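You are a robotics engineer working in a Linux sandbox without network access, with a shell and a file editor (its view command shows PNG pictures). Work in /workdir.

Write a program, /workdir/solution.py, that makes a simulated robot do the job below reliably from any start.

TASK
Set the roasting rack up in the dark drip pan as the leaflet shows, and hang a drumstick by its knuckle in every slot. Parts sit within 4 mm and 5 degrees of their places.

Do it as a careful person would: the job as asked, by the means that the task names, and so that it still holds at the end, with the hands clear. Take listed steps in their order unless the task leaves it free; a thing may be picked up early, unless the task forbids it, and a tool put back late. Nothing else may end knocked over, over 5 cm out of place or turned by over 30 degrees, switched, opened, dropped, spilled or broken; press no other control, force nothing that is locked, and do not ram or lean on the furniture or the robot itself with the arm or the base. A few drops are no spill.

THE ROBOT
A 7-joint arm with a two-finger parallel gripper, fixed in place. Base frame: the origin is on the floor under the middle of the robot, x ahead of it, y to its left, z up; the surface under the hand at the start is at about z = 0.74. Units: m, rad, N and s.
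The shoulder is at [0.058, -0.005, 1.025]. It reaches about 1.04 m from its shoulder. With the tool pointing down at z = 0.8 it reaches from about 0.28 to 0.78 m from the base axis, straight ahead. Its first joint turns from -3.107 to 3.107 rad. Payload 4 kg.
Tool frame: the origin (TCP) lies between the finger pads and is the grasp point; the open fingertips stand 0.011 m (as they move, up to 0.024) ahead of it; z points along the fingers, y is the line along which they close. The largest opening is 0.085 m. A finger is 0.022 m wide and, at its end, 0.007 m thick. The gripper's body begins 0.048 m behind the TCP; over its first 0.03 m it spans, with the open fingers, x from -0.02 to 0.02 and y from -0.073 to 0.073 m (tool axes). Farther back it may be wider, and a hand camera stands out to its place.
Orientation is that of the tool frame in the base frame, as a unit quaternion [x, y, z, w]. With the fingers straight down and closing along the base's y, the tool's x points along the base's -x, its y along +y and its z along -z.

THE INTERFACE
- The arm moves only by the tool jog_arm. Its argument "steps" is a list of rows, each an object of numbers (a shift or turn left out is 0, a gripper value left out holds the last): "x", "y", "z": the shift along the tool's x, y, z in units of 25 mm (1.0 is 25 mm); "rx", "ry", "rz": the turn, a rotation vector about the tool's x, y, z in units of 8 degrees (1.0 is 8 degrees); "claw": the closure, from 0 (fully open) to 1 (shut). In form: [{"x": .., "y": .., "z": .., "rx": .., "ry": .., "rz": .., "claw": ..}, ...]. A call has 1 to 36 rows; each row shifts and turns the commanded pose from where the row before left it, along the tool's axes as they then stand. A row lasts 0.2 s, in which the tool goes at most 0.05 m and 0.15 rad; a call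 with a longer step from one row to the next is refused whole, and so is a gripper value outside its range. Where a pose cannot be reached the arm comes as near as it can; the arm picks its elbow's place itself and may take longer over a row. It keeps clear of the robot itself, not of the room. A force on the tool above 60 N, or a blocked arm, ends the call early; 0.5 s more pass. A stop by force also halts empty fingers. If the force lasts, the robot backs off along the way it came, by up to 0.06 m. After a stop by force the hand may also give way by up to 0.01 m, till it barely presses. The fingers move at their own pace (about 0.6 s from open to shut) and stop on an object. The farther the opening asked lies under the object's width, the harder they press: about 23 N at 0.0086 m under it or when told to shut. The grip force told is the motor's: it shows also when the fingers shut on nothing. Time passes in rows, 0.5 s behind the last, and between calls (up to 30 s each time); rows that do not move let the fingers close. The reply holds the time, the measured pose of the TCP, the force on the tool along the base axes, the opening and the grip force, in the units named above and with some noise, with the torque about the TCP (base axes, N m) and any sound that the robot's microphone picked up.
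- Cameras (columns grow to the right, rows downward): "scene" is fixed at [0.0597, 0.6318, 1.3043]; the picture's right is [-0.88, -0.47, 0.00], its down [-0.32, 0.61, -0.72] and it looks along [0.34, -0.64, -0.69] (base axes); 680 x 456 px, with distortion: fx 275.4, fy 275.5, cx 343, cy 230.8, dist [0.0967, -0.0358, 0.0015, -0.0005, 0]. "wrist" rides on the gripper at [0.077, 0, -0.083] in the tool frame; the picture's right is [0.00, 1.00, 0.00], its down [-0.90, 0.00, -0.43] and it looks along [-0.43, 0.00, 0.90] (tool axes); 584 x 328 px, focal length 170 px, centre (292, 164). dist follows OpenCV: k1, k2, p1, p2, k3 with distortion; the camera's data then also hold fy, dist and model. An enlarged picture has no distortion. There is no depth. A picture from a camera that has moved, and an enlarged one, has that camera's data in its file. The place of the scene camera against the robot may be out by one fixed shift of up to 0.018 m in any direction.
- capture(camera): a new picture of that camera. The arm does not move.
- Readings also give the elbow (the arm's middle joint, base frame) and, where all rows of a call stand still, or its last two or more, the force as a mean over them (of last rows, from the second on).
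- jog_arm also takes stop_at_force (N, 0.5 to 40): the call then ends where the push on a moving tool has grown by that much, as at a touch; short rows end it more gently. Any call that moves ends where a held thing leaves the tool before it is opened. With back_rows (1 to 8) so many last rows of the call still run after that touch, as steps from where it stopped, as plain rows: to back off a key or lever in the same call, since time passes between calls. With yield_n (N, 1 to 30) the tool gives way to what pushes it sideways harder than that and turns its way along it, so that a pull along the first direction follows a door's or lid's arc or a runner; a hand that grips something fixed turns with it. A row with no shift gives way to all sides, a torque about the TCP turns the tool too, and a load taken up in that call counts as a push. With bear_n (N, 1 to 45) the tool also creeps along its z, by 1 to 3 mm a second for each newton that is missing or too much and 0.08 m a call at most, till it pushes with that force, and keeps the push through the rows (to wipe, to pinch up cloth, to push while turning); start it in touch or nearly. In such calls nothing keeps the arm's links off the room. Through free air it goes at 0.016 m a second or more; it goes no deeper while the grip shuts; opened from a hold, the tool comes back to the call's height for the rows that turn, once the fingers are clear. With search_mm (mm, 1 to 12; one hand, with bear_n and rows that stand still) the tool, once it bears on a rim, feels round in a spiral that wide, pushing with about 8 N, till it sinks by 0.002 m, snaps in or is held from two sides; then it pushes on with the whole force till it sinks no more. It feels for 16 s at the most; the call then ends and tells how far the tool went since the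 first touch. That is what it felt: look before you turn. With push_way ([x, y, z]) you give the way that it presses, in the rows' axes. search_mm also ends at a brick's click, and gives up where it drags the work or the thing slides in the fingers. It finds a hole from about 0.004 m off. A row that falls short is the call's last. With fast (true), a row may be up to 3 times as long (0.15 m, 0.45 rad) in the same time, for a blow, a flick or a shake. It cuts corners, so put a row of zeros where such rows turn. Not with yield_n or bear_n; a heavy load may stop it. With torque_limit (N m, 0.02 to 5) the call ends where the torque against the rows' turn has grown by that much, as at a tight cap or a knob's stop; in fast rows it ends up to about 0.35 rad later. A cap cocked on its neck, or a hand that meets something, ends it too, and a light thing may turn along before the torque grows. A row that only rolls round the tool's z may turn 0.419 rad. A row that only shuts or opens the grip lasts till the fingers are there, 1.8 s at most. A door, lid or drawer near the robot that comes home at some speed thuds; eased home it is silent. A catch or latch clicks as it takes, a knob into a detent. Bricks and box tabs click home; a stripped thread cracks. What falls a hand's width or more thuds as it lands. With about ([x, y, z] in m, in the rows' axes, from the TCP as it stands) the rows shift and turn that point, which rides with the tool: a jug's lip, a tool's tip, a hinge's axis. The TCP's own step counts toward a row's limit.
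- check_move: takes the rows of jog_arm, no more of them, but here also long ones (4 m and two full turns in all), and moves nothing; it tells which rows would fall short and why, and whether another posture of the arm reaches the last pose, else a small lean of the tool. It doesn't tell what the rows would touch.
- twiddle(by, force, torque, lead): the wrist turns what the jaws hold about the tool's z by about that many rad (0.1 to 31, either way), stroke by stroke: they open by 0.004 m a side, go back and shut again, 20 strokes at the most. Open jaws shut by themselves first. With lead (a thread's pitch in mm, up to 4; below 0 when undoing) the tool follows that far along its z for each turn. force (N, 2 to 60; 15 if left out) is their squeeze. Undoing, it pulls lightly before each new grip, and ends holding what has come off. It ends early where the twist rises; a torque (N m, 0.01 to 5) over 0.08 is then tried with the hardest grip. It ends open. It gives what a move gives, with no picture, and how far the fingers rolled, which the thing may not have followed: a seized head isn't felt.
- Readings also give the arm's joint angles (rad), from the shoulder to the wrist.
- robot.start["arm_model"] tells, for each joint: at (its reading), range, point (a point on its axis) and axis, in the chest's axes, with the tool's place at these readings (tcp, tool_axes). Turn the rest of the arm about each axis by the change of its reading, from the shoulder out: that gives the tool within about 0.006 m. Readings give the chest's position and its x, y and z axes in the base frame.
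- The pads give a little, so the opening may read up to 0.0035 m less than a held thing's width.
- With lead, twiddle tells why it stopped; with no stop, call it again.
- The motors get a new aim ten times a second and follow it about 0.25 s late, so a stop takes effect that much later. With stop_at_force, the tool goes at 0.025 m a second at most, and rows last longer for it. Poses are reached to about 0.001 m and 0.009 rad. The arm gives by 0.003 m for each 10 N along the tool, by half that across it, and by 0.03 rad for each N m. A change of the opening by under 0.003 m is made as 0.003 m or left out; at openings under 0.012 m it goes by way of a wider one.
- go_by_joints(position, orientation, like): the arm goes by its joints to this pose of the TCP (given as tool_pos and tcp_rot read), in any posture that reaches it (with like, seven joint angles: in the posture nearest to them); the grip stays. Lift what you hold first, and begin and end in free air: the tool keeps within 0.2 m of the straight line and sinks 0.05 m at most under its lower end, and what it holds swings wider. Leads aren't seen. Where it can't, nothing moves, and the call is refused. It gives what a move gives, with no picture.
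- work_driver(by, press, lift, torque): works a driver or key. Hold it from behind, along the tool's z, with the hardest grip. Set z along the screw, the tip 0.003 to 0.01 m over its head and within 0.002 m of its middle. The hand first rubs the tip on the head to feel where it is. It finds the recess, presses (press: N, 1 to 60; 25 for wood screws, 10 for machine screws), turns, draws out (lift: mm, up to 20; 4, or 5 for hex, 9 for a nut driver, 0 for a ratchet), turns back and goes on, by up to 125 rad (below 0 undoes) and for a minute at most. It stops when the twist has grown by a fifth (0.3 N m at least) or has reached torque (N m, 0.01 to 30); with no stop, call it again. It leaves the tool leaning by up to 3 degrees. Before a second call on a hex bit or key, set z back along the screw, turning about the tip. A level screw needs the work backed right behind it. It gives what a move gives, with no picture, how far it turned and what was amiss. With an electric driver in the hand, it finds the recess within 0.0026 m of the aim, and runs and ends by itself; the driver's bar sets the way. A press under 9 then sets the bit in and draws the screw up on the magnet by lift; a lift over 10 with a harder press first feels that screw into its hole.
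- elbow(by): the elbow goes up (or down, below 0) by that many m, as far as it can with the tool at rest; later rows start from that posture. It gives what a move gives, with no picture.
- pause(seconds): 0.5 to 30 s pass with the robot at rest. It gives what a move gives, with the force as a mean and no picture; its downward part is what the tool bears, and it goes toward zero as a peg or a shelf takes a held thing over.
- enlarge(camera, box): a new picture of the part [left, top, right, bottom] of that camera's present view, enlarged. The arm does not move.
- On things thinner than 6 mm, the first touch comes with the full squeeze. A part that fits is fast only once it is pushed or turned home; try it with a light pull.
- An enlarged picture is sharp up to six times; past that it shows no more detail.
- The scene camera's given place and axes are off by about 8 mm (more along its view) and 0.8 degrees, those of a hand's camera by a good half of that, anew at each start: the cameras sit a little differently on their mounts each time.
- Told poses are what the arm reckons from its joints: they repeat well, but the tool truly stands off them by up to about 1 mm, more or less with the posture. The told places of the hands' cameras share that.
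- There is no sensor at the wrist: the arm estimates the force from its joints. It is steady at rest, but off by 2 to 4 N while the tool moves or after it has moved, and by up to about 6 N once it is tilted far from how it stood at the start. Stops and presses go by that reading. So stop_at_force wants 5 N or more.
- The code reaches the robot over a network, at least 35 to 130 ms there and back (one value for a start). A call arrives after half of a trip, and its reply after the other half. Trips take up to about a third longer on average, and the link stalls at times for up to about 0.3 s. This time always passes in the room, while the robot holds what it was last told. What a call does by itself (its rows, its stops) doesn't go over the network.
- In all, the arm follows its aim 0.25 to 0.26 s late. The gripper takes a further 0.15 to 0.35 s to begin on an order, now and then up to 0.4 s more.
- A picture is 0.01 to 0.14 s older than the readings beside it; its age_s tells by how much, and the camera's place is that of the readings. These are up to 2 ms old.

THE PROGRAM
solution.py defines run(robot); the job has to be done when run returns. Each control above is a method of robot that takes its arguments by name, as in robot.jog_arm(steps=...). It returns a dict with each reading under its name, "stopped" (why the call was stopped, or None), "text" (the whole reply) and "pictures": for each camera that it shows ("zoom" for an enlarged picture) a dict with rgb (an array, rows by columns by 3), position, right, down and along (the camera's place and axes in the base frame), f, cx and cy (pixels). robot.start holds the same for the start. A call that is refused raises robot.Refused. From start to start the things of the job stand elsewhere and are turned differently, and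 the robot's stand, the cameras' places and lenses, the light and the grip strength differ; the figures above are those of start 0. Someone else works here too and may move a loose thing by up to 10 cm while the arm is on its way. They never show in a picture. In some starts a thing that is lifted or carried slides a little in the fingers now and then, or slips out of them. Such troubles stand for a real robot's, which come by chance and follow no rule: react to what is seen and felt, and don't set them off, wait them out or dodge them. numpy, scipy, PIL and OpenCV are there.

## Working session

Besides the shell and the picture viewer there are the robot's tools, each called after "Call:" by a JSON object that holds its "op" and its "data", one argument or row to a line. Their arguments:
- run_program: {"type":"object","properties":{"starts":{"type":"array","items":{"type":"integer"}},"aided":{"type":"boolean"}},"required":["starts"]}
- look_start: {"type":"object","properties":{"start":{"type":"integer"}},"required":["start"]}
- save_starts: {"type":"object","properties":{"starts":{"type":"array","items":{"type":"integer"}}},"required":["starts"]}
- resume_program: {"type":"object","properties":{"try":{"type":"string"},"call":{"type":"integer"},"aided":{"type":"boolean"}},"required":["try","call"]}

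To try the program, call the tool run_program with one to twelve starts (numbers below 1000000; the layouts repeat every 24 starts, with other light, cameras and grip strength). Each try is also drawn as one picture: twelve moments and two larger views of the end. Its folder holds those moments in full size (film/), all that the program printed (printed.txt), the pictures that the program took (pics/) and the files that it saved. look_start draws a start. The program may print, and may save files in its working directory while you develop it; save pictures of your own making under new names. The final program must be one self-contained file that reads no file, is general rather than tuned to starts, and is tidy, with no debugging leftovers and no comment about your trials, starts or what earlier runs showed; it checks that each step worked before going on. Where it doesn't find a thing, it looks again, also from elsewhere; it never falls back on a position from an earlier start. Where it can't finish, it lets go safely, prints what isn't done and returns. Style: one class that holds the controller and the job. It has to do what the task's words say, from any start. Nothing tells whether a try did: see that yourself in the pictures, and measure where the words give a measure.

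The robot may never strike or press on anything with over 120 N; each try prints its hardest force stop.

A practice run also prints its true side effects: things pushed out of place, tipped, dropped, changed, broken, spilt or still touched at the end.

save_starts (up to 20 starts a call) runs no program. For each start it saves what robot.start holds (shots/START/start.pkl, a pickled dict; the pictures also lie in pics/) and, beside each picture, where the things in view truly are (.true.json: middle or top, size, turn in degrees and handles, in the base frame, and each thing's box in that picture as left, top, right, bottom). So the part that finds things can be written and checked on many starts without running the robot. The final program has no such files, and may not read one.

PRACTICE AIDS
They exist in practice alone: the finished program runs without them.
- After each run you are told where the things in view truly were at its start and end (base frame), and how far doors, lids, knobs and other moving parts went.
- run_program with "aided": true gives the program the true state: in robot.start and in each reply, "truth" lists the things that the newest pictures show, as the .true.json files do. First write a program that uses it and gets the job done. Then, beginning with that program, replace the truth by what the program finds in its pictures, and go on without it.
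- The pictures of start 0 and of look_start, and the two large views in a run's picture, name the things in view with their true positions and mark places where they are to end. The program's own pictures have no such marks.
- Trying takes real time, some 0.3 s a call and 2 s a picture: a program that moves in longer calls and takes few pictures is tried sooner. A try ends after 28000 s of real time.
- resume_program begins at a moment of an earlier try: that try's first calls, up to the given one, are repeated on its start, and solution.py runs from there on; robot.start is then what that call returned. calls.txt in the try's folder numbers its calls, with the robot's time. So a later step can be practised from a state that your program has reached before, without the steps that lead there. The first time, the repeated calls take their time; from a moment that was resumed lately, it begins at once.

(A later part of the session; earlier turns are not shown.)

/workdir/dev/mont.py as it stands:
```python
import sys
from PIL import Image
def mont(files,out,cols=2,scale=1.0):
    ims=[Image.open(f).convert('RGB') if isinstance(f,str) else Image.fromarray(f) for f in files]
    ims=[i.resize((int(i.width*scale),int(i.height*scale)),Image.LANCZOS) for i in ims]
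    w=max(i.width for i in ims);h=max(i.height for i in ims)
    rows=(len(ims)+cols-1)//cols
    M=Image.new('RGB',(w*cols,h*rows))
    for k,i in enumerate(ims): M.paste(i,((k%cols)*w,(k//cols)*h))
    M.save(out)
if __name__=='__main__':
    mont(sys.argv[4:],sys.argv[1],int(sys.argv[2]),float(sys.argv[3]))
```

```bash
cd /workdir; cat dev/job.py | sed -n 480,950p
```

```text
        The plate keeps the height at which it shows, since that makes up for how far the arm stands off its told pose.
        """
        def best_near(*poses):
            guesses = around(*poses) + [moved(T, z * UP) for T in poses for z in (-0.006, -0.003, 0.003, 0.006)]
            return best_fit([view], PLATE, guesses, (3, 3, 3, 0, 0, 1), REACHES[2:])

        hide(view, self.on_plate())
        expected = at_height(self.plate, BOARD + PLATE_SEAT[2, 3])
        plate, score = best_near(expected)
        if score < 0.62:
            elsewhere = best_near(*search(view, PLATE, expected, expected, (0.12, 0.12), np.arange(-45, 46, 3), 2, 0.004))
            if elsewhere[1] > score + 0.15:
                plate, score = elsewhere
        stayed = np.linalg.norm((plate - expected)[:2, 3]) < 0.005
        if score < (0.5 if stayed else 0.65):
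            return False
        if not stayed:
            self.pan = at_height(plate @ inv(expected) @ self.pan, BOARD)
        self.plate = plate
        return True

    # ------------------------------------------------------------ the rack

    def set_frame(self, end):
        if end not in self.frames:
            if not self.held:
                self.pick_frame(end)
            self.seat_frame(end)
        self.find_rack()

    def pick_frame(self, end):
        """Takes a frame: one that has fallen first, else one from the stand."""
        views = self.views(self.board @ shift(0.22), 0.36)
        all_there = any(self.spot_stand(view) and len(self.spare_frames) + len(self.frames) >= 2 for view in views)
        fallen = None if all_there else self.find_fallen_frame()
        self.spare_frames += [] if fallen is None else [fallen]
        frame, hold = self.plan_frame(end, self.spare_frames if fallen is None else [fallen])
        grasp, stand = frame @ hold.grasp, self.stand
        self.grip(hold.opening)
        self.travel(grasp @ shift(0, 0, -0.07), grasp, moved(grasp, 0.05 * UP))
        if fallen is None:
            still = self.spot_stand(self.look(carry(stand, corners((-0.06, -0.06, -0.03), (0.06, 0.06, 0.11)))))
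            frame = self.stand @ inv(stand) @ frame
        else:
            still = fit([self.look()], BARE_FRAME, frame, (2, 2, 2, 2, 2, 2), REACHES[1:])[1] > 0.4
        if not still or gap(frame @ hold.grasp, grasp)[0] > 0.012:
            raise RuntimeError("the frame isn't where it was")
        grasp, self.way_out = frame @ hold.grasp, self.tool
        self.go(grasp @ shift(0, 0, -0.045))
        self.jog(grasp @ shift(0, 0, hold.beyond), step=0.015, stop_at_force=8)
        depth = (inv(grasp) @ self.tool)[2, 3]
        if depth < -0.006:
            raise RuntimeError("something is in the fingers' way")
        self.take(self.tool @ inv(hold.grasp @ shift(0, 0, depth)), FRAME_BODY, 0, hold.widths)
        self.spare_frames = [T for T in self.spare_frames if gap(T, frame)[0] > 0.02]
        self.way_out = moved(self.tool, (0.045 if fallen is None else 0.1) * UP)
        self.back_out()
        if not hold.merit:
            self.held.home = self.pan @ FRAME_LAID
            self.put_down(0.13)
            raise RuntimeError("it lay badly and has been laid down anew")

    def plan_frame(self, end, frames):
        """Which of these frames to take and how, so that the hand has room and reach both there and in the pan."""
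        plans = []
        for (rank, hold), frame, yaw in itertools.product(enumerate(FRAME_HOLDS), frames, (0, 180)):
            places = frame @ turn(UP, yaw), self.pan @ (shift(0, end * 0.122, SEAT) if hold.merit else FRAME_LAID)
            ways = [[moved(T, 0.05 * UP), T, T @ shift(0, 0, -0.03), T @ shift(0, 0, -0.07)] for T in (P @ hold.grasp for P in places)]
            margin = min(posture(self.arm, way)[1] for way in ways)
            if margin > 0.03:
                room, hand = self.room(without=frame), hand_points(hold.opening)
                tips, rest = (swept(points, ways[0] + ways[1]) for points in (hand, hand[hand[:, 2] < -0.03]))
                free = clearance(SimpleNamespace(boxes=[], sticks=room.sticks), tips)
                if clearance(room, tips) > -0.004 and clearance(room, rest) > 0.004:
                    plans.append((1000 * min(free, 0.002) + 60 * min(margin, 0.12) + hold.merit - 0.01 * rank, places[0], hold))
        if not plans:
            raise RuntimeError("no frame is in reach")
        return max(plans, key=lambda plan: plan[0])[1:]

    def seat_frame(self, end):
        """Lowers the held frame into its sockets. The height at which it stops tells whether it is in."""
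        for tries, (x, y) in enumerate(((0, 0), (0, 0), (0.003, 0), (-0.003, 0), (0, 0.004), (0, -0.004))):
            self.hold_over_pan(end)
            if self.width > EDGEWISE:
                self.measure_frame(FRAME_FEET, TURNED_FRAMES, (3, 3, 0.3, 0.2, 0.2, 3))
            elif tries or self.measure_frame(FRAME_END, TIPPED_FRAMES, (1.5, 0.5, 1, 0.2, 1, 0)) < 0.72:
                self.level_frame()
                self.measure_frame(FRAME_END, SHIFTED_FRAMES, (2, 0.5, 0.7, 0.2, 0.5, 0))
            seat = self.pan @ shift(x, y + end * 0.122, SEAT)
            down = seat @ self.held.grasp
            self.jog(moved(down, 0.068 * UP))
            self.way_out = self.tool
            self.go(moved(down, 0.062 * UP))
            self.jog(moved(down, -0.005 * UP), step=0.005, stop_at_force=10)
            height = self.tool[2, 3] - down[2, 3]
            if height < 0.008:
                self.release(self.width + 0.02)
                self.frames[end], self.way_out = inv(self.pan) @ seat, self.tool @ shift(0, 0, -0.07)
                self.back_out()
                return
            if height < 0.021:
                self.take_anew(down)
            self.back_out()
        raise RuntimeError("the legs don't go into the sockets")

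    def hold_over_pan(self, end):
        """Brings the frame to where its feet show well, and looks whether the pan has stayed."""
        seat = shift(0, end * 0.122)
        over = shift(0, 0, 0.06) @ (seat if self.width > EDGEWISE else shift(-0.043, 0.02))
        for last in (False, True):
            self.travel(self.pan @ over @ self.held.grasp, self.pan @ seat @ self.held.grasp)
            view = self.look()
            hide(view, [carry(self.tool @ inv(self.held.grasp), corners(*box)) for box in FRAME_BOXES])
            seen, score = fit([view], RIM, self.pan, (3, 3, 0, 0, 0, 0.5))
            if last or score > 0.5 and gap(seen, self.pan)[0] < 0.003:
                return
            self.find_rack()

    def level_frame(self):
        """Stands the frame on the pan's floor and takes it anew there, which undoes a slide in the fingers."""
        before, down = self.tool, self.pan @ shift(0, 0, SEAT) @ self.held.grasp
        self.go(moved(down, 0.056 * UP))
        self.way_out = self.tool
        self.jog(moved(down, -0.005 * UP), step=0.005, stop_at_force=8)
        self.take_anew(down)
        self.back_out()
        self.go(before)

    def take_anew(self, down):
        """Loosens the fingers, so that the frame settles on its feet between them, and shuts them at this pose."""
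        self.grip(self.width + 0.007)
        self.jog(down, step=0.005, stop_at_force=8)
        self.grip(0)

    def measure_frame(self, thing, slides, spread):
        """Looks how the frame sits in the fingers, by a part of its outline. Gives the share of that which shows."""
        frame = self.tool @ inv(self.held.grasp)
        guesses, outline = [frame @ slide for slide in slides], thing.outline(UP)[0]
        view = self.look(swept(outline, guesses))
        view.free[2:-2, 2:-2] = 1
        frame, score = best_fit([view], thing, guesses, spread, (0.003, 0.002, 0.001, 0.0007))
        if score > 0.45:
            self.held.grasp = inv(frame) @ self.tool
        return score

    def set_plate(self):
        if len(self.frames) < 2:
            raise RuntimeError("a frame is missing")
        self.grip(0.04)
        self.pick_plate()
        if not self.seat_plate():
            self.put_down()
            self.find_rack()
            raise RuntimeError("the plate doesn't go onto the pins")
        self.centre_plate()

    def pick_plate(self):
        if not any(self.spot_plate(view) for x in (-0.33, -0.1, 0.2) for view in self.views(self.board @ shift(x), 0.38)):
            raise RuntimeError("the plate isn't in sight")
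        for _ in range(3):
            expected = self.plate
            grasps = [expected @ turn(UP, yaw) @ PLATE_GRASP for yaw in (0, 180)]
            grasp = max(grasps, key=lambda T: min(posture(self.arm, [moved(T, 0.13 * UP), T])[1], 0.3) + 0.1 * T[:3, 0] @ self.pan[:3, 1])
            self.plate = expected = grasp @ inv(PLATE_GRASP)
            self.travel(moved(grasp, 0.13 * UP), grasp)
            if not self.spot_plate(self.look()):
                raise RuntimeError("the plate isn't where it was")
            distance, angle = gap(self.plate, expected)
            if distance < 0.015 and angle < 8:
                break
        else:
            raise RuntimeError("the plate doesn't stay in place")
        grasp, self.way_out = self.plate @ PLATE_GRASP, moved(self.plate @ PLATE_GRASP, 0.07 * UP)
        self.go(moved(grasp, 0.04 * self.plate[:3, 2]))
        self.go(grasp, stop_at_force=10)
        self.take(self.plate, PLATE.outline(UP)[0], 0, (0.009, 0.015))
        self.plate = None
        self.back_out()

    def seat_plate(self):
        """Lowers the held plate over the pins. Tells whether it came to lie on the frames."""
        pins = np.mean([carry(frame, (0, 0, 0.133))[1] for frame in self.frames.values()])
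        for x, y in ((0, 0), (0, 0), (0, 0.003), (0, -0.003), (0.002, 0), (-0.002, 0)):
            seats = [self.pan @ shift(x, y + pins) @ PLATE_SEAT @ turn(UP, yaw) for yaw in (0, 180)]
            seat = max(seats, key=lambda T: min(posture(self.arm, [T @ PLATE_GRASP])[1], 0.3) + 0.1 * T[:3, 1] @ self.pan[:3, 1])
            self.measure_plate()
            self.travel(moved(seat @ self.held.grasp, 0.05 * UP), seat @ self.held.grasp)
            self.measure_plate()
            down = seat @ self.held.grasp
            self.go(moved(down, 0.02 * UP))
            self.way_out = moved(down, 0.05 * UP)
            touched = self.jog(moved(down, 0.015 * UP), moved(down, -0.008 * UP), step=0.005, stop_at_force=10)
            self.measure_plate()
            plate = inv(seat) @ self.tool @ inv(self.held.grasp)
            if touched and carry(plate, corners(*PLATE_BOXES[0]))[:, 2].max() < 0.006:
                self.plate = seat
                self.release(0.03)
                self.back_out()
                return True
            self.back_out()
        return False

    def measure_plate(self):
        """Looks how the plate sits in the fingers."""
        plate = self.tool @ inv(self.held.grasp)
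        slid = [plate @ shift(0, 0, 0.012 - drop) @ turn(X, pitch) @ shift(0, 0, -0.012) for drop in (0, 0.005) for pitch in (0, -4, 4, -9, 9)]
        plate, score = best_fit([self.look()], PLATE, slid, (1, 3, 3, 3, 1, 1))
        if score < 0.5:
            raise RuntimeError("the plate doesn't show in the fingers")
        self.held.grasp = inv(plate) @ self.tool

    def check_plate(self):
        """Looks at the plate from both sides, and gives its shift and turn from its place on the pan."""
        views = []
        for yaw in (-70, 70):
            self.face(self.pan @ shift(0, 0, 0.06), 0.32, yaw, 30)
            views.append(self.look(carry(self.pan, corners((-0.085, -0.1425, 0), (0.085, 0.1425, 0.13)))))
            hide(views[-1], self.on_plate())
        plate, score = best_fit(views, PLATE, around(self.plate), (3, 3, 3, 2, 2, 2), REACHES[1:4])
        for view in views:
            hide(view, [carry(self.plate, corners(*PLATE_BOXES[0]))] + [carry(T, SKIN) for T in self.room().sticks])
        pan, pan_score = best_fit(views, RIM, around(self.pan), (5, 5, 0, 0, 0, 2), REACHES[1:])
        if pan_score < 0.5:
            raise RuntimeError("the pan isn't where it was")
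        self.pan = pan
        off = untwist(inv(self.pan @ PLATE_SEAT) @ (plate if plate[:3, 1] @ self.pan[:3, 1] > 0 else plate @ turn(UP, 180)))
        if score < 0.5 or abs(off[2]) > 0.004 or np.degrees(np.abs(off[3:]).max()) > 2:
            raise RuntimeError("the plate doesn't sit on the frames")
        self.plate = self.pan @ PLATE_SEAT @ twist(off * (1, 1, 0, 0, 0, 1))
        return off

    def centre_plate(self):
        """Shifts the plate to the middle of its play, with its weight taken off the frames, which would rock along."""
        handle, lift = shift(0, 0, 0.008) @ turn(UP, 90), 0.004 + 0.0004 * len(self.hung)
        for leeway in (0.0014, 0.0017, 0.002, 0.003):
            off = self.check_plate()
            if np.linalg.norm(off[:2]) < leeway:
                return
            way = [self.plate @ shift(*-part * off[:2], z) @ handle for part, z in ((0, 0), (0, lift), (1, lift), (1, 0))]
            self.nudge(way, 0.022, 0.008)
        raise RuntimeError("the plate doesn't stay in the middle")

    def nudge(self, way, opening, pinch):
        """Pinches from above, across the y of the first of some poses, what stands there, and takes it through the others."""
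        grasps = [shift(0, 0, finger_tip(pinch)) @ pose((0, 0, 0), -UP, ahead * X) for ahead in (1, -1)]
        ways = [[moved(way[0] @ grasp, 0.04 * UP)] + [T @ grasp for T in way] for grasp in grasps]
        over, first, *rest = max(ways, key=lambda poses: posture(self.arm, poses)[1])
        self.grip(opening)
        self.travel(over, first, *rest)
        self.way_out = self.tool
        self.go(between(over, first, 0.5))
        self.go(first, step=0.01, stop_at_force=6)
        self.grip(pinch)
        aside = shift((inv(first) @ self.tool)[0, 3])
        self.jog(*(T @ aside for T in rest), step=0.002)
        self.grip(opening)
        self.way_out = moved(self.tool, 0.04 * UP)
        self.back_out()

    # ------------------------------------------------------------ the drumsticks

    def fill(self, side):
        """Hangs a drumstick in each slot of a side. Tells whether those that hang are set right."""
        for _ in range(3):
            for y in SLOTS:
                self.attempt("a drumstick", self.hang, side, y)
            right = [self.attempt("a knuckle", self.set_knuckle, side, y, tries=2) for y in SLOTS if (side, y) in self.hung]
            if self.none_left or all((side, y) in self.hung for y in SLOTS):
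                break
        return all(right)

    def hang(self, side, y):
        if (side, y) in self.hung or self.none_left:
            return
        self.pick_stick(side)
        plan, grasp = self.aim_at_slot(side, y), self.held.grasp
        self.go(moved(plan.down, 0.04 * plan.outward + 0.005 * UP))
        self.way_out = moved(plan.down, 0.06 * plan.outward + 0.005 * UP)
        self.go(moved(plan.down, 0.005 * UP), step=0.01, stop_at_force=7)
        self.measure_stick(self.look())
        slid = (self.tool @ inv(self.held.grasp) @ KNUCKLE_AT - self.tool @ inv(grasp) @ KNUCKLE_AT)[:3, 3]
        if np.linalg.norm(slid) > 0.008:
            raise RuntimeError("it slid in the fingers")
        self.go(moved(plan.down, (0.001 - slid[2]) * UP))
        self.release(0.051)
        self.hung[side, y], self.way_out = inv(self.plate) @ plan.down @ inv(grasp) @ KNUCKLE_AT, self.tool @ HAND_BACK
        self.back_out()
        self.set_knuckle(side, y)

    def aim_at_slot(self, side, y):
        """Brings the held drumstick before a slot, and plans the hanging by a look at both from there."""
        plan = self.plan_hang(side, y)
        for _ in range(3):
            self.travel(*plan.way)
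            view, expected = self.look(), self.plate
            self.measure_stick(view)
            hide(view, [carry(self.tool @ inv(self.held.grasp), SKIN)])
            if not self.follow_plate(view) or gap(self.plate, expected)[0] > 0.015:
                raise RuntimeError("the plate isn't where it was")
            plan = self.plan_hang(side, y)
            if gap(plan.down, self.tool)[1] < 14 and all(nearest_posture(self.arm, T, self.joints) is not None for T in plan.way):
                return plan
        raise RuntimeError("it doesn't stay still in the fingers")

    def pick_stick(self, side):
        """Takes a drumstick and lifts it. One that can't be taken as the hanging needs is only brought into the open."""
        self.find_sticks(side)
        plan = self.plan_pick(side)
        for _ in range(5):
            self.grip(plan.hold.opening)
            self.travel(plan.over, plan.down)
            self.spot_sticks(self.look())
            same = [self.reach_for(stick, *plan.how) for stick in self.lying if np.less(gap(stick, plan.stick), (0.015, 15)).all()]
            if same and same[0].spare > min(plan.spare, 0) - 0.0015:
                plan = same[0]
                break
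            plan = self.plan_pick(side)
        else:
            raise RuntimeError("the drumsticks don't stay in place")
        self.lying, self.way_out = [T for T in self.lying if T is not plan.stick], plan.over
        self.go(between(plan.over, plan.down, 0.5))
        self.go(plan.down, step=0.02, stop_at_force=10)
        self.take(plan.stick, SKIN, plan.hold.shut, plan.hold.widths)
        lack = (self.width - plan.hold.shut) * (FIRM_GRIP / max(self.squeeze, 1) - 1)
        if lack > 0.0012:
            self.release(plan.hold.opening)
            self.take(plan.stick, SKIN, plan.hold.shut - min(lack, 0.003), plan.hold.widths)
        self.back_out()
        if not plan.handy:
            across = carry(inv(self.pan) @ self.tool @ inv(self.held.grasp), SKIN)[:, 0]
            way = np.sign(carry(inv(self.pan), self.tool[:3, 3])[0])
            self.go(moved(self.tool, way * max(0.11 - (way * across).min(), 0) * self.pan[:3, 0]), step=0.015)
            raise RuntimeError("it lay badly and has to be laid down anew")
        self.measure_stick(self.look())

    def plan_pick(self, side):
        """Which drumstick to take next, and how: if there is room, by its belly with the camera over its knuckle."""
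        def rank(choice):
            stick, handy = choice
            (x, y, _), knuckle = carry(inv(self.pan) @ stick, ((0, 0, 0), BONE * UP))
            in_the_way = abs(x) < 0.16 or abs(knuckle[0]) < 0.1
            return not in_the_way, not handy, x * side < 0, -y

        ways = {True: ([BELLY], (0, 10, -10), [0], (8, 4, 0) if side > 0 else (4, 0)),
                False: ((BELLY, SHANK), (0, 12, -12, 25, -25, 40, -40), (0, 180), (0, -15, 15, -30, 30, -45, 40))}
        plans = []
        for stick, handy in sorted(itertools.product(self.lying, ways), key=rank):
            for how in itertools.product(*ways[handy]):
                plans.append(self.reach_for(stick, handy, *how))
                if plans[-1].spare > 0:
                    return plans[-1]
            best = max(plans, key=lambda plan: plan.spare)
            if not handy and best.spare > -0.004:
                return best
        self.lying = []
        raise RuntimeError("no drumstick is in reach")

    def reach_for(self, stick, *how):
        """The plan to take a drumstick in one way, with the room and reach that it has to spare."""
        handy, hold, roll, flip, pitch = how
        down = stick @ hold.at @ turn(UP, roll) @ turn(Y, flip) @ turn(X, pitch) @ hold.grasp
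        over, hand = moved(down, 0.08 * (UP if handy else -down[:3, 2])), hand_points(hold.opening)
        room, way = self.room(without=stick), [between(over, down, part) for part in (0, 0.35, 0.7, 1)]
        spare = min(clearance(room, swept(hand, way)) - 0.001, clearance(room, swept(hand[hand[:, 2] < -0.03], way)) - 0.008,
                    (posture(self.arm, [over, down])[1] - 0.1) / 12)
        return SimpleNamespace(stick=stick, how=how, handy=handy, hold=hold, over=over, down=down, spare=spare)

    def measure_stick(self, view):
        """Looks how the drumstick sits in the fingers."""
        stick = self.tool @ inv(self.held.grasp)
        slid = [stick @ shift(0, -abs(pitch) / 6000) @ turn(X, pitch) for pitch in range(-56, 57, 8)]
        stick, score = fit_stick(view, slid, (1, 1.5, 2, 6, 1.5, 2), (0.006, 0.004, 0.003, 0.002, 0.002))
        if score < 0.5:
            raise RuntimeError("the drumstick doesn't show in the fingers")
        self.held.grasp = inv(stick) @ self.tool

    def plan_hang(self, side, y):
        """How to set the held knuckle on a slot, with the drumstick as upright as leaves room for the fingers to open."""
        room, open_room, hand = self.room(), self.room(without=self.plate), hand_points(0.051)
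        outward, plans = side * self.plate[:3, 0], []
        for tilt, roll, lean in itertools.product((10, 13, 16, 19, 22, 26), range(-20, 51, 10), (0, -3, 3)):
            slot = self.plate @ shift(side * (KNUCKLE_X + 0.002 - tilt / 4000), y, KNUCKLE_Z) @ turn(X, lean) @ turn(UP, -90 * side)
            stick = slot @ turn(X, tilt) @ turn(UP, -side * roll) @ inv(KNUCKLE_AT)
            down = stick @ self.held.grasp
            way = [moved(down, 0.06 * outward + 0.015 * UP), down, down @ HAND_BACK]
            margin = posture(self.arm, way)[1]
            if margin > 0.08:
                points = swept(hand, [down, moved(down, 0.03 * outward)])
                free = min(clearance(SimpleNamespace(boxes=room.boxes, sticks=self.lying), points), clearance(room, points) + 0.002,
                           clearance(open_room, swept(SKIN, [stick, moved(stick, 0.015 * outward)])))
                if free > 0.0015:
                    ease = 1000 * min(free, 0.004) + 20 * min(margin, 0.22) - 0.3 * tilt - 0.0015 * roll ** 2 - 0.15 * abs(lean)
                    ease -= 0.08 * min(gap(down, self.tool)[1], 30)
                    plans.append(SimpleNamespace(ease=ease, way=way, down=down, outward=outward))
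        if not plans:
            raise RuntimeError("it can't be hung as it is held")
        return max(plans, key=lambda plan: plan.ease)

    def free_place(self):
        """The tool's pose that lays the held drumstick on the board, clear of the rest and best with its knuckle to the pan."""
        room, hand, plans = self.room(), hand_points(self.width + 0.014), []
        others = SimpleNamespace(boxes=room.boxes[len(TOP_BOXES):], sticks=room.sticks)
        for side, x, y, yaw in itertools.product((-1, 1), (0.215, 0.3), np.arange(-0.11, 0.111, 0.01), (0, 60, -60, 180)):
            stick = self.board @ shift(side * x, y) @ turn(UP, yaw - 90 * side) @ LYING
            free = min(clearance(others, carry(stick, SKIN)), 0.02)
            plans.append((free - 0.02 * gap(stick, self.held.home)[0] - 0.004 * bool(yaw), stick @ self.held.grasp))
        for _, down in sorted(plans, key=lambda plan: -plan[0]):
            way = [moved(down, 0.06 * UP), down]
            if posture(self.arm, way)[1] > 0.08 and clearance(others, swept(hand, way)) > 0.001:
                return down
        return self.held.home @ self.held.grasp

    def see_knuckle(self, side, y):
        """The pose, in the plate's axes, of what looks most like a knuckle on a slot, and how much it does."""
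        slot = self.plate @ shift(side * KNUCKLE_X, y, KNUCKLE_Z)
        view = self.look(carry(slot, corners((-0.025, -0.02, 0), (0.025, 0.02, 0.008))))
        guesses = [slot @ shift(side * x) @ turn(UP, yaw) for x in np.arange(-0.008, 0.017, 0.004) for yaw in (0, 45, 90, 135)]
        knuckle, score = best_fit([view], KNUCKLES[0], guesses, (2, 2, 0, 0, 0, 20), (0.004, 0.003, 0.002, 0.0015))
        guesses = [knuckle @ turn(UP, yaw) for yaw in (0, -6, 6)]
        # Knuckles differ in size. The fit takes that up as height, which is then undone along the line of sight.
        fits = [best_fit([view], thing, guesses, (2, 2, 8, 0, 0, 20), (0.001, 0.0007, 0.0005)) for thing in KNUCKLES]
        knuckle = max(fits, key=lambda found: found[1])[0]
        sight = knuckle[:3, 3] - view.pose[:3, 3]
        return inv(self.plate) @ moved(knuckle, sight * (slot - knuckle)[2, 3] / sight[2]), score

    def find_knuckle(self, side, y):
        """Looks at a slot from near by and notes its knuckle. Tells whether there is one; it takes two views to deny it."""
        looks = 0
        for view in self.views(self.plate @ shift(side * KNUCKLE_X, y, 0.002), 0.2):
            if self.follow_plate(view):
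                (knuckle, score), looks = self.see_knuckle(side, y), looks + 1
                if score > 0.6:
                    self.hung[side, y] = knuckle
                    return True
                if looks == 2:
                    break
        if not looks:
            raise RuntimeError("the plate isn't in sight")
        self.hung.pop((side, y), None)
        return False

    def inspect(self):
        """Looks from above which slots have a knuckle, and from near by where that isn't plainly as expected."""
        if not any(self.follow_plate(view) for view in self.views(self.plate, 0.26, yaw=80)):
            raise RuntimeError("the plate isn't in sight")
        scores = {slot: self.see_knuckle(*slot)[1] for slot in itertools.product((-1, 1), SLOTS)}
        for slot, score in scores.items():
            if score < 0.6 if slot in self.hung else score > 0.4:
                self.find_knuckle(*slot)

    def set_knuckle(self, side, y):
        """Shifts and turns a knuckle by its flat sides till it lies along its slot, where the leaflet has it."""
        place = shift(side * KNUCKLE_X, y, 0.001)
        for leeway in (1, 1, 1, 1.5, 2):
            if not self.find_knuckle(side, y):
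                raise RuntimeError("no knuckle shows on the slot")
            knuckle = self.hung[side, y]
            yaw = (np.degrees(np.arctan2(knuckle[1, 0], knuckle[0, 0])) + 90 + 45 * side) % 180 - 90 - 45 * side
            if abs(knuckle[0, 3] - place[0, 3]) < 0.0014 * leeway and abs(yaw) < 1 + leeway:
                return
            tips = shift(knuckle[0, 3], *place[1:3, 3]) @ turn(UP, yaw)
            fingers = carry(tips, corners((-0.011, -0.027, 0.006), (0.011, 0.027, 0.02)))
            if abs(y) > 0.05 or (side * fingers[:, 0]).min() > 0.007:
                self.nudge([self.plate @ tips, self.plate @ place], 0.028, 0.017)
            else:
                self.nudge([self.plate @ shift(*tips[:3, 3]), self.plate @ place @ shift(side * 0.003)], 0.037, 0.023)
        raise RuntimeError("it doesn't stay in its place")


def run(robot):
    RackBuilder(robot).build()
```

```bash
cd /workdir; ls runs/049_start149; ls runs/049_start149/film; cat runs/049_start149/printed.txt | tail -30; cat dev/t_up.py; grep -n "" runs/049_start149/log.txt | sed -n 1,20p | cut -c1-200; wc -l runs/049_start149/log.txt
```

```text
calls.txt
ex.pkl
film
film.png
log.txt
pics
printed.txt
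solution.py
00_0s.png
01_35s.png
02_64s.png
03_107s.png
04_143s.png
05_208s.png
06_260s.png
07_369s.png
08_460s.png
09_630s.png
10_736s.png
11_832s.png
    fits += self.fit_lying_sticks(view)
  File "solution.py", line 1064, in fit_lying_sticks
    stick = best_fit([view], BRIGHT_STICK, guesses, (12, 0, 8, 0, 12, 0), (0.02, 0.015, 0.01, 0.007))[0]
            ~~~~~~~~^^^^^^^^^^^^^^^^^^^^^^^^^^^^^^^^^^^^^^^^^^^^^^^^^^^^^^^^^^^^^^^^^^^^^^^^^^^^^^^^^
  File "solution.py", line 1594, in best_fit
    DEPTH[0]+=1; r=_best(views,thing,*a); DEPTH[0]-=1; report(views,thing,*r,a=a); return r
                   ~~~~~^^^^^^^^^^^^^^^^
  File "solution.py", line 391, in best_fit
    return max((fit(views, thing, T, spread, reaches) for T in guesses), key=worth)
  File "solution.py", line 391, in <genexpr>
    return max((fit(views, thing, T, spread, reaches) for T in guesses), key=worth)
                ~~~^^^^^^^^^^^^^^^^^^^^^^^^^^^^^^^^^^
  File "solution.py", line 1590, in fit
    r=_fit(views,thing,T,*a)
  File "solution.py", line 333, in fit
    found = [e for e in (edges(view, thing, T @ twist(by * spread), reach) for view in views) if e]
                        ^^^^^^^^^^^^^^^^^^^^^^^^^^^^^^^^^^^^^^^^^^^^^^^^^^^^^^^^^^^^^^^^^^^^^
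  File "solution.py", line 333, in <genexpr>
    found = [e for e in (edges(view, thing, T @ twist(by * spread), reach) for view in views) if e]
                         ~~~~~^^^^^^^^^^^^^^^^^^^^^^^^^^^^^^^^^^^^^^^^^^^^
  File "solution.py", line 298, in edges
    points, along = thing.outline(carry(inv(T), view.pose[:3, 3]))
                                        ~~~^^^
    ainv = _umath_linalg.inv(a, signature=signature)
    raise LinAlgError("Singular matrix")
numpy.linalg.LinAlgError: Singular matrix

stick: it slipped out of the fingers | stick: INJECT upright | stick: it lay badly and has to be laid down anew | stick: it can't be hung as it is held | stick: it doesn't stay in its place | stick: it lay badly and has to be laid down anew | stick: it lay badly and has to be laid down anew | stick: it lay badly and has to be laid down anew | stick: it can't be hung as it is held | stick: the arm 
for name,*step in [("pan",s.survey),("far",s.set_frame,1),("near",s.set_frame,-1),("plate",s.set_plate)]: s.attempt(name,*step)
s.built=True; todo={(-1,.084),(-1,.028),(1,.084)}
def aim(side,y,s=s,todo=todo,old=s.aim_at_slot):
    plan=old(side,y)
    if (side,y) in todo:
        todo.discard((side,y)); T=s.tool@inv(s.held.grasp)
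        U=at_height(pose(T[:3,3],UP,T[:3,0]),BOARD+.042+.022); U=moved(U,side*.012*s.pan[:3,0]); s.go(U@s.held.grasp); s.release(.05); raise RuntimeError('INJECT upright')
    return plan
s.aim_at_slot=aim
for slot in ((-1,.084),(-1,.028),(1,.084)): s.attempt('stick',s.hang,*slot)
print('hung',len(s.hung))
1:survey [] t=0 call=0
2:    fit - RIM search_pan 0.59 [510.4 257.9 752. ] 
3:    fit 0 RIM search_pan 0.91 [-1.7 -3.   0.   0.   0.   0.7] 
4:    fit 1 RIM survey 4.00 [-1.9  1.5 -0.2  0.   0.   0.7] [ 0.   1.2 -8.   0.1 -0.1 -0. ]
5:    fit 7 RIM survey 20.00 [ 0.2  1.4 -0.2  0.   0.   0.3] [-1.   0.5 -7.8  0.1  0.3  0.5]
6:    fit 7 RIM survey 20.00 [ 0.1  1.4 -0.2  0.   0.   0.3] [-0.1 -0.2 -0.2 -0.   0.  -0. ]
7:    sticks 3 4 true 8 [426, 415, 421, 418, 2, 2, 2, 2]
8:    sticks 8 8 true 8 [1, 1, 1, 1, 2, 2, 2, 2]
9:set_frame [1.0] t=28 call=16
10:pick_frame [1.0] t=28 call=16
11:    fit 9 STAND spot_stand 0.77 [ 0.2  1.3 -0.1  0.   0.   0.1] 
12:    fit 9 FRAME fit_frame 0.82 [-0.1  3.8 -0.7  1.8  0.   0.1] 
13:    fit 9 FRAME fit_frame 0.81 [ 0.2  3.  -0.7  1.9 -0.   0.3] 
14:    hold 0 [351.  69.   5.]
15:    fit 10 STAND spot_stand 0.89 [ 0.1  0.7 -0.3  0.   0.   0.4] 
16:    fit 10 FRAME fit_frame 0.67 [-0.2  3.5 -0.7  2.3  0.   0.4] 
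17:    fit 10 FRAME fit_frame 0.80 [ 0.1  2.6 -0.7  2.   0.   0.3] 
18:    took w 6.8 F 42.8
19:seat_frame [1.0] t=54 call=25
20:    fit 11 RIM hold_over_pan 0.74 [-0.1  0.7 -0.2  0.   0.   0.3] 
263 runs/049_start149/log.txt
```

```bash
cd /workdir; sed -n 50,263p runs/049_start149/log.txt | cut -c1-170
```

```text
    fit 20 PLATE spot_plate 0.92 [-1.1  0.9  1.8 -0.  -0.2 -0.2] 
    fit 20 PLATE spot_plate 0.92 [-1.1  0.9  1.8 -0.  -0.1 -0.2] 
    took w 12.1 F 42.8
seat_plate [] t=125 call=68
    fit 21 PLATE measure_plate 0.95 [-0.4  0.7  0.7 -0.1 -0.5 -0.2] 
    fit 22 PLATE measure_plate 0.97 [-1.1  1.2  0.6  0.  -0.   0.5] 
    STOP 132.6 stopped in row 6: the force on the tool changed by as much as was asked; the commanded pose now lies on the row's line, as far along as the tool got 
    fit 23 PLATE measure_plate 0.93 [-1.   1.3  0.4 -0.   0.   0.1] 
centre_plate [] t=135 call=77
    fit 25 PLATE check_plate 0.89 [-0.7  0.5  0.9  0.   0.2  0.4] 
    fit 25 RIM check_plate 0.79 [-0.6  1.3 -0.2  0.   0.   0.3] 
    plate off [ 0.6 -0.   0.6  0.   0.2  0.1]
hang [-1.0, 0.084] t=160 call=86
    pick [-205.  113.   20.] handy lean 11 spare 8.7
    sticks 26 8 true 8 [0, 0, 1, 1, 2, 2, 2, 2]
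    took w 41.7 F 35.2
    STOP 186.5 stopped in row 6: the held thing left the tool; the commanded pose is now the measured one 
PRINT Trouble with stick: it slipped out of the fingers
recover [] t=186 call=98
    fit 27 PLATE best_near 0.95 [-0.7  0.4  1.5  0.   0.   0.4] 
    knuckles
hang [-1.0, 0.084] t=197 call=108
    sticks 36 8 true 8 [0, 0, 0, 0, 2, 2, 2, 2]
    pick [-205.  105.   20.] handy lean 11 spare 4.7
    sticks 37 8 true 8 [0, 0, 0, 1, 2, 2, 2, 2]
    took w 41.1 F 23.8
    fit 38 STICK measure_stick 0.74 [-0.6 -2.9 -0.9  2.2  4.5 -0.6] 
    inhand [ 0.7 -4.5 -0.3 -1.6  0.4 -0.1]
    plan tilt 13 roll 1 m 0.33
    fit 39 STICK measure_stick 0.75 [ -0.7  -4.3  -0.2   2.4  -4.1 -33.4] 
    inhand [ 0.8 -5.5 -0.  -1.9  0.2 -0.2]
    fit 39 PLATE best_near 0.76 [ 0.6 -0.   0.6  0.   0.   0.3] 
    plan tilt 13 roll 1 m 0.33
PRINT Trouble with stick: INJECT upright
recover [] t=233 call=125
    CLEAR 3.9 ()
    MOVED chicken drumstick [0.531, 0.45, 0.766] -58.0 105
    fit 40 PLATE best_near 0.94 [-0.5  0.3  1.6  0.   0.   0.4] 
    knuckles
hang [-1.0, 0.084] t=252 call=142
    sticks 49 7 true 8 [0, 1, 1, 151, 2, 2, 2, 2]
    sticks 50 7 true 8 [0, 0, 1, 150, 2, 2, 2, 2]
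    sticks 51 7 true 8 [0, 0, 1, 150, 1, 2, 2, 2]
    sticks 52 7 true 8 [0, 0, 1, 152, 1, 2, 2, 2]
    sticks 53 8 true 8 [1, 1, 1, 32, 1, 2, 2, 2]
    pick [-158.  141.   20.] belly lean 19 spare 1.1
    sticks 54 8 true 8 [1, 1, 1, 34, 1, 2, 2, 2]
    took w 40.5 F 19.2
PRINT Trouble with stick: it lay badly and has to be laid down anew
recover [] t=291 call=160
put_down [] t=291 call=160
    fit 55 PLATE best_near 0.95 [-0.9  0.4  1.6  0.   0.   0.5] 
    knuckles
hang [-1.0, 0.084] t=315 call=178
    sticks 64 8 true 8 [1, 1, 0, 38, 1, 2, 2, 2]
    pick [-215.  112.   20.] handy lean 10 spare 9.1
    sticks 65 8 true 8 [0, 0, 1, 39, 1, 2, 2, 2]
    took w 40.5 F 19.7
    fit 66 STICK measure_stick 0.59 [ -9.5  -3.7  40.1 131.8  -6.7  22.7] 
    inhand [ 1.4 -8.1  0.6 29.4 -0.8  0.4]
PRINT Trouble with stick: it can't be hung as it is held
recover [] t=339 call=188
put_down [] t=339 call=188
    fit 67 PLATE best_near 0.95 [-0.7  0.2  1.5  0.   0.   0.4] 
    knuckles
hang [-1.0, 0.084] t=360 call=202
    sticks 76 8 true 8 [1, 0, 0, 38, 1, 2, 2, 2]
    pick [-205.  108.   20.] handy lean 10 spare 8.4
    sticks 77 8 true 8 [1, 0, 0, 39, 1, 2, 2, 2]
    took w 40.5 F 19.3
    fit 78 STICK measure_stick 0.81 [ -7.3  -0.3  40.7 157.1  -2.8  23.1] 
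    inhand [ 0.2 -4.2 -0.8  5.3  1.1  0.3]
    plan tilt 13 roll 1 m 0.30
    fit 79 STICK measure_stick 0.75 [ -4.5  -0.    0.2 -17.6 -10.2  65.7] 
    inhand [ 0.2 -4.9  0.4  9.4  1.7  0.1]
    fit 79 PLATE best_near 0.71 [ 0.9 -0.3  0.7  0.   0.   0.3] 
    plan tilt 13 roll 1 m 0.27
    fit 80 STICK measure_stick 0.70 [ -4.9   2.    0.2 -10.8  -9.8  65. ] 
    inhand [ 0.5 -4.2  0.3  9.5  2.  -0.1]
set_knuckle [-1.0, 0.084] t=401 call=223
    fit 81 PLATE best_near 0.95 [-1.1  0.8  1.7  0.   0.   0.3] 
    fit 82 KNUCKLE see_knuckle 0.84 [ 1.7 -0.5  2.3 -8.  -0.  -0.7] 
nudge [0.028, 0.017] t=411 call=229
    pinch w 21.9 F 26.0
    fit 83 PLATE best_near 0.39 [-5.   0.7  0.2  0.   0.   2.4] 
    fit 83 PLATE best_near 0.97 [-1.2  0.6  1.7  0.   0.   0.5] 
    fit 84 KNUCKLE see_knuckle 0.89 [ 3.3 -0.8  2.  -5.  -0.  -1.1] 
nudge [0.028, 0.017] t=432 call=240
    pinch w 21.6 F 25.6
    fit 85 PLATE best_near 0.33 [-6.4  2.2  0.4  0.   0.   3.3] 
    fit 85 PLATE best_near 0.96 [-0.4  1.2  1.8  0.   0.   0.4] 
    fit 86 KNUCKLE see_knuckle 0.94 [ 3.7  0.2  2.1 -6.  -0.  -0.5] 
nudge [0.028, 0.017] t=453 call=251
    pinch w 21.6 F 25.1
    fit 87 PLATE best_near 0.43 [-4.2  1.6  0.8  0.   0.   1.4] 
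    fit 87 PLATE best_near 0.98 [-0.8  1.   1.8  0.   0.  -0.4] 
    fit 88 KNUCKLE see_knuckle 0.95 [ 3.1 -0.2  2.1 -6.  -0.  -0.9] 
nudge [0.028, 0.017] t=474 call=262
    pinch w 21.9 F 24.5
    fit 89 PLATE best_near 0.45 [-4.   1.1  0.3  0.   0.   1.5] 
    fit 89 PLATE best_near 0.97 [-1.1  1.3  1.8  0.   0.  -0.1] 
    fit 90 KNUCKLE see_knuckle 0.92 [ 3.1 -0.2  2.1 -5.  -0.1 -1.3] 
nudge [0.028, 0.017] t=495 call=273
    pinch w 21.6 F 24.4
PRINT Trouble with stick: it doesn't stay in its place
recover [] t=511 call=281
    MOVED chicken drumstick [0.751, 0.158, 0.77] -123.0 96
    fit 91 PLATE best_near 0.66 [-2.2  0.8  1.6  0.   0.   1.3] 
    fit 92 KNUCKLE see_knuckle 0.53 [ 2.  -0.3  1.8 -4.  -0.3 -7.3] 
    fit 100 PLATE best_near 0.97 [-1.1  1.5  1.8  0.   0.   0.2] 
    fit 101 KNUCKLE see_knuckle 0.92 [ 2.2 -0.9  2.  -4.  -0.  -0.8] 
    knuckles -1,84:53.0/4
hang [-1.0, 0.028] t=528 call=294
    pick [144. 142.  20.] belly lean 6 spare 6.8
    sticks 102 7 true 7 [1, 0, 0, 2, 1, 6, 2]
    pick [164. 146.  20.] belly lean 6 spare 6.6
    sticks 103 7 true 7 [1, 0, 0, 2, 1, 6, 2]
    took w 40.5 F 20.8
PRINT Trouble with stick: it lay badly and has to be laid down anew
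recover [] t=548 call=306
put_down [] t=548 call=306
    fit 104 PLATE best_near 0.91 [-0.5  0.9  1.6  0.   0.   0.3] 
    fit 105 KNUCKLE see_knuckle 0.54 [ 2.5  1.2  1.8 -6.  -0.5 -9.6] 
    fit 109 KNUCKLE see_knuckle 0.37 [-92.3   8.    1.1  -5.1  -4.  -76.4] 
    fit 113 PLATE best_near 0.99 [-1.   1.2  2.4  0.   0.   0.1] 
    fit 114 KNUCKLE see_knuckle 0.93 [ 3.2  0.7  2.6 -6.  -0.  -0.4] 
    knuckles -1,84:53.2/4
hang [-1.0, 0.028] t=574 call=325
    sticks 115 7 true 7 [0, 1, 0, 2, 1, 6, 0]
    pick [162.  71.  20.] belly lean 9 spare 8.9
    sticks 116 7 true 7 [0, 1, 0, 0, 0, 0, 0]
    took w 40.5 F 24.1
PRINT Trouble with stick: it lay badly and has to be laid down anew
recover [] t=598 call=336
put_down [] t=598 call=336
    MOVED chicken drumstick [0.689, -0.045, 0.77] 45.0 96
    fit 117 PLATE best_near 0.93 [-0.8  0.9  2.1  0.   0.   0.4] 
    fit 118 KNUCKLE see_knuckle 0.53 [ 3.6  0.8  2.3 -6.  -0.4 -8.5] 
    fit 126 PLATE best_near 0.99 [-1.2  1.3  1.7  0.   0.   0.2] 
    fit 127 KNUCKLE see_knuckle 0.93 [ 4.4 -0.2  2.  -6.  -0.  -0.4] 
    knuckles -1,84:53.3/4
hang [-1.0, 0.028] t=630 call=356
    sticks 128 7 true 7 [0, 1, 0, 3, 2, 1, 0]
    pick [169.  -7.  20.] belly lean 8 spare 5.8
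    sticks 129 7 true 7 [0, 1, 0, 0, 1, 1, 0]
    took w 40.5 F 19.9
PRINT Trouble with stick: it lay badly and has to be laid down anew
recover [] t=650 call=366
put_down [] t=650 call=366
    MOVED chicken drumstick [0.665, 0.09, 0.77] 164.0 96
    fit 130 PLATE best_near 0.93 [-0.6  1.   1.6  0.   0.   0.3] 
    fit 131 KNUCKLE see_knuckle 0.53 [ 3.6  0.3  1.9 -6.  -0.4 -8.3] 
    fit 139 PLATE best_near 1.00 [-1.1  1.2  2.   0.   0.   0.2] 
    fit 140 KNUCKLE see_knuckle 0.92 [ 4.2 -0.   2.3 -6.  -0.  -0.3] 
    knuckles -1,84:53.3/4
hang [-1.0, 0.028] t=670 call=384
    sticks 141 7 true 7 [0, 1, 0, 2, 3, 2, 0]
    pick [-275.   46.   19.] handy lean 10 spare 8.8
    sticks 142 7 true 7 [1, 0, 0, 2, 3, 2, 1]
    took w 40.5 F 19.9
    fit 143 STICK measure_stick 0.60 [ 1.5 -4.3  2.8  6.5 -1.1  1.4] 
    inhand [ 0.9 -9.   1.8 29.3 -0.3  0.7]
PRINT Trouble with stick: it can't be hung as it is held
recover [] t=693 call=395
put_down [] t=693 call=395
    fit 144 PLATE best_near 0.94 [-0.8  1.3  1.6  0.   0.   0.3] 
    fit 145 KNUCKLE see_knuckle 0.55 [  3.6   0.2   1.9  -6.   -0.5 -10.4] 
    fit 153 PLATE best_near 0.99 [-1.   1.3  1.9  0.   0.   0.2] 
    fit 154 KNUCKLE see_knuckle 0.92 [ 4.2 -0.1  2.2 -6.  -0.  -0.2] 
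    knuckles -1,84:53.4/4
hang [-1.0, 0.028] t=720 call=412
    sticks 155 7 true 7 [1, 0, 0, 2, 3, 2, 1]
    pick [-276.   42.   19.] handy lean 11 spare 7.1
    sticks 156 7 true 7 [0, 0, 0, 2, 3, 2, 2]
    took w 40.5 F 19.8
    fit 157 STICK measure_stick 0.69 [ 1.  -2.3 -1.5  8.1  1.7 -0. ] 
    inhand [-0.1 -3.4 -0.5  4.1  0.9  0.1]
    plan tilt 16 roll -19 m 0.32
    fit 158 STICK measure_stick 0.86 [ 2.5 -2.2  0.   0.7 -3.6  0.7] 
    inhand [ 0.5 -3.1  0.6 -2.3 -0.3  0.4]
    fit 158 PLATE best_near 0.75 [-0.   0.5  0.9  0.   0.   0.1] 
    plan tilt 13 roll -19 m 0.37
    SHORT aim asked [-23.9  -2.5  -6.8  -0.5   9.7  -3.6] left [-11.4   2.2  -1.9  -0.7   4.1  -0.6] [1.24, 1.24, 0.13, 1.31, 1.11, 1.48, -2.6] [1.27, 1.34, 0.16, 1.22, 1
PRINT Trouble with stick: the arm fell short
recover [] t=748 call=426
put_down [] t=748 call=426
    CLEAR -7.3 ()
    MOVED chicken drumstick [0.423, 0.41, 0.77] 47.0 96
    fit 159 PLATE best_near 0.93 [-0.9  1.5  1.6  0.   0.   0.3] 
    fit 160 KNUCKLE see_knuckle 0.54 [  2.9   0.5   1.9  -6.   -0.7 -12.7] 
    fit 168 PLATE best_near 0.98 [-1.1  1.1  1.9  0.   0.   0.2] 
    fit 169 KNUCKLE see_knuckle 0.95 [ 3.4  0.5  2.1 -6.  -0.1 -1.7] 
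    knuckles -1,84:53.5/4
hang [1.0, 0.084] t=780 call=446
    sticks 170 7 true 7 [1, 1, 3, 2, 3, 2, 1]
    pick [173.  16.  20.] handy lean 14 spare 6.8
    sticks 171 7 true 7 [1, 1, 3, 1, 0, 2, 1]
    took w 40.5 F 18.5
    fit 172 STICK measure_stick 0.98 [ 0.3 -2.2  0.4  1.9 -0.4  0.1] 
    inhand [ 0.5 -2.4 -0.8 -5.9  0.   0.3]
    plan tilt 10 roll -20 m 0.37
    STOP 807.7 the held thing left the tool; the commanded pose is now the measured one 
PRINT Trouble with stick: it slipped out of the fingers
recover [] t=808 call=461
    MOVED chicken drumstick [0.685, 0.169, 0.778] -158.0 81
    fit 173 PLATE best_near 0.92 [-0.7  1.1  2.1  0.   0.   0.3] 
    fit 174 KNUCKLE see_knuckle 0.51 [ 2.8  1.1  2.3 -6.  -0.5 -9.8] 
    fit 182 PLATE best_near 1.00 [-1.1  1.3  1.8  0.   0.   0.2] 
    fit 183 KNUCKLE see_knuckle 0.92 [ 3.4  0.3  2.1 -6.  -0.1 -1.2] 
    knuckles -1,84:53.4/4
hang [1.0, 0.084] t=820 call=476
    sticks 184 7 true 7 [1, 1, 3, 1, 27, 1, 1]
    pick [143.  83.  42.] belly lean 60 spare 3.6
END t=832 calls=481 pics=186 real=1497 cpu=88
```

View /workdir/runs/049_start149/film.png

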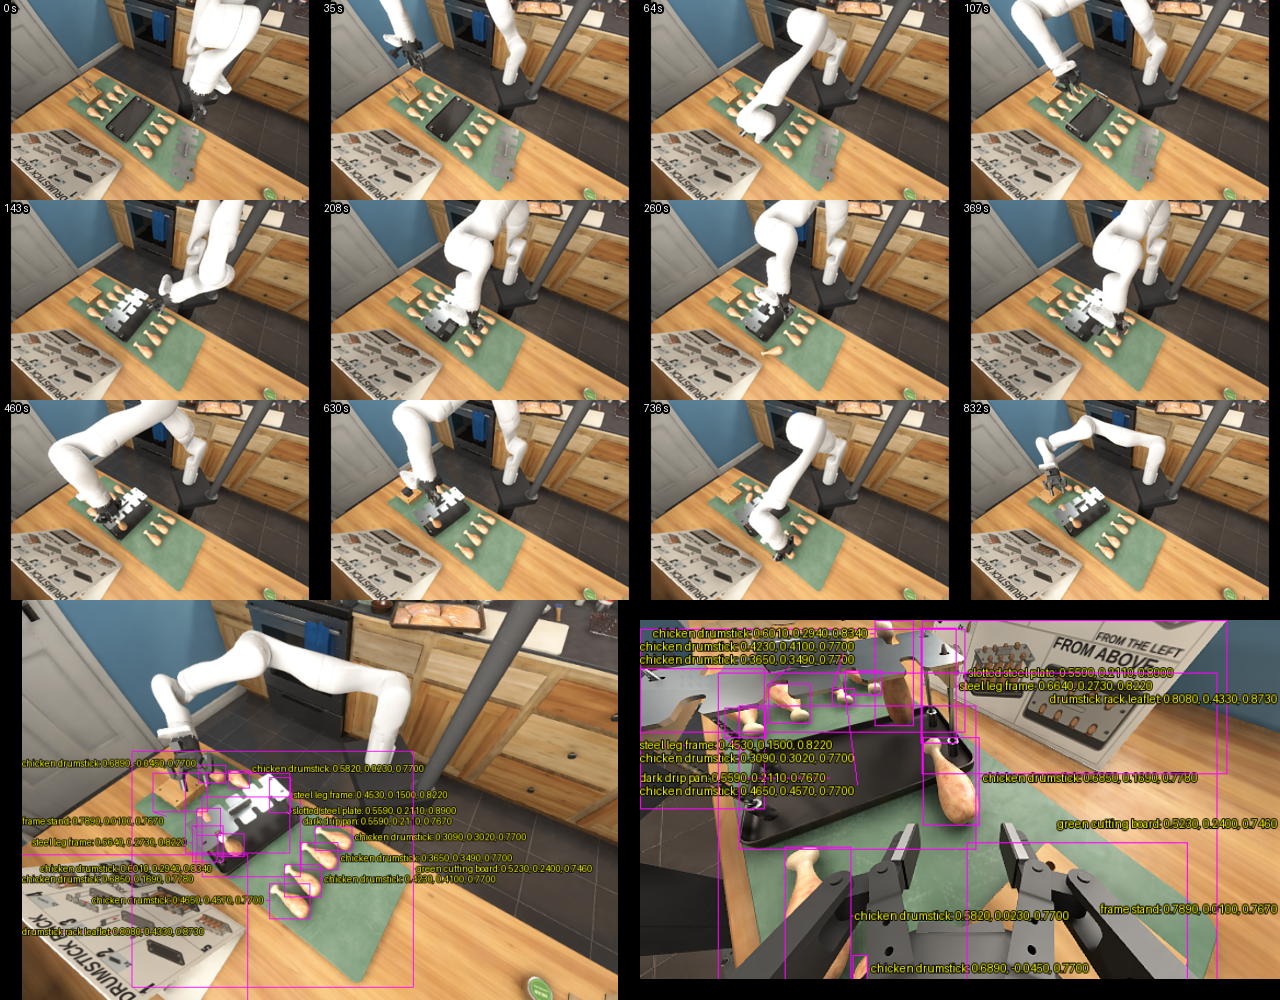

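```bash
cd /workdir; cat dev/see.py | head -40; ls runs/049_start149/pics | sed -n 150,185p; python dev/see.py 049_start149 3 0.72 78 79 80 81 82 84 86 88 90
```

```text
# see.py RUN cols scale k1 k2 ... : pictures of a dev run with their fits drawn
import pickle,sys,glob
for f in ('geo','shapes','vis','arm'): exec(open('/workdir/dev/%s.py'%f).read())
sys.path.insert(0,'/workdir/dev')
from mont import mont
np.set_printoptions(precision=2,suppress=True,linewidth=170)
def load(r): return pickle.load(open(sorted(glob.glob('/workdir/runs/%s*/ex.pkl'%r))[-1],'rb'))
def V(p,mount=None,hand=True):
    p=dict(p,rgb=cv2.imdecode(p['jpg'],1))
    v=make_view(p,p['mount'] if mount is None else mount,[carry(p['T'],[(x,*q) for x in sp for q in o]) for o,sp in hand_parts(p['w'])[:12]] if hand else []); v.rgb=p['rgb']; v.truth=p['truth']; return v
STICK=STICKS[0]; KNUCKLE=KNUCKLES[0]
def draw(v,items,scale=1):
    im=cv2.resize(v.rgb,None,fx=scale,fy=scale,interpolation=cv2.INTER_CUBIC)
    for k,(sh,T) in enumerate(items):
        p,_=sh.outline(carry(inv(T),v.pose[:3,3]))
        if len(p):
          for q in (project(v,carry(T,p))[0]+.5)*scale-.5:
            if np.abs(q).max()<5000: cv2.circle(im,tuple(np.int32(q*8).tolist()),7,((255,0,0),(0,0,255),(255,0,255))[k%3],-1,cv2.LINE_AA,3)
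    return im
def truepose(t):
    c=np.array(t['centre'],float); T=shift(*c)@turn(UP,t['yaw']); n=t['name']
    if 'drumstick' in n and 'leaf' not in n: return T@turn(X,t['tilt'])@shift(0,0,0.0615-BONE)
    return T@shift(0,0,-.015 if 'pan' in n else -.0665 if 'leg' in n else -.0095 if 'plate' in n else .015 if 'stand' in n else 0)
def truth(v,name): return [truepose(t) for t in v.truth if t['name']==name]
def er(A,B): return min((untwist(inv(A)@B@turn(UP,a))/MM_DEGREES for a in(0,180)),key=lambda e:np.abs(e[3:]).sum())
if __name__=='__main__':
    ims=[]; D=None
    for k in sys.argv[4:]:
        if D is None or ':' in k: D=load(k.split(':')[0] if ':' in k else sys.argv[1])
        k=int(k.split(':')[-1]); im=draw(V(D['pics'][k]),[(globals()[n],T) for j,n,T,s in D['fits'] if j==k and s>.3],float(sys.argv[3]))
        cv2.putText(im,str(k),(4,16),0,.55,(255,255,0),2); ims.append(im)
    mont(ims,'/workdir/m1.png',int(sys.argv[2]),1)
232_zoom.png
233_zoom.json
233_zoom.png
234_zoom.json
234_zoom.png
235_zoom.json
235_zoom.png
236_zoom.json
236_zoom.png
239_wrist.json
239_wrist.png
242_wrist.json
242_wrist.png
247_wrist.json
247_wrist.png
253_wrist.json
253_wrist.png
256_wrist.json
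256_wrist.png
265_wrist.json
265_wrist.png
266_zoom.json
266_zoom.png
276_wrist.json
276_wrist.png
277_zoom.json
277_zoom.png
288_wrist.json
288_wrist.png
289_zoom.json
289_zoom.png
300_wrist.json
300_wrist.png
301_zoom.json
301_zoom.png
312_wrist.json
```

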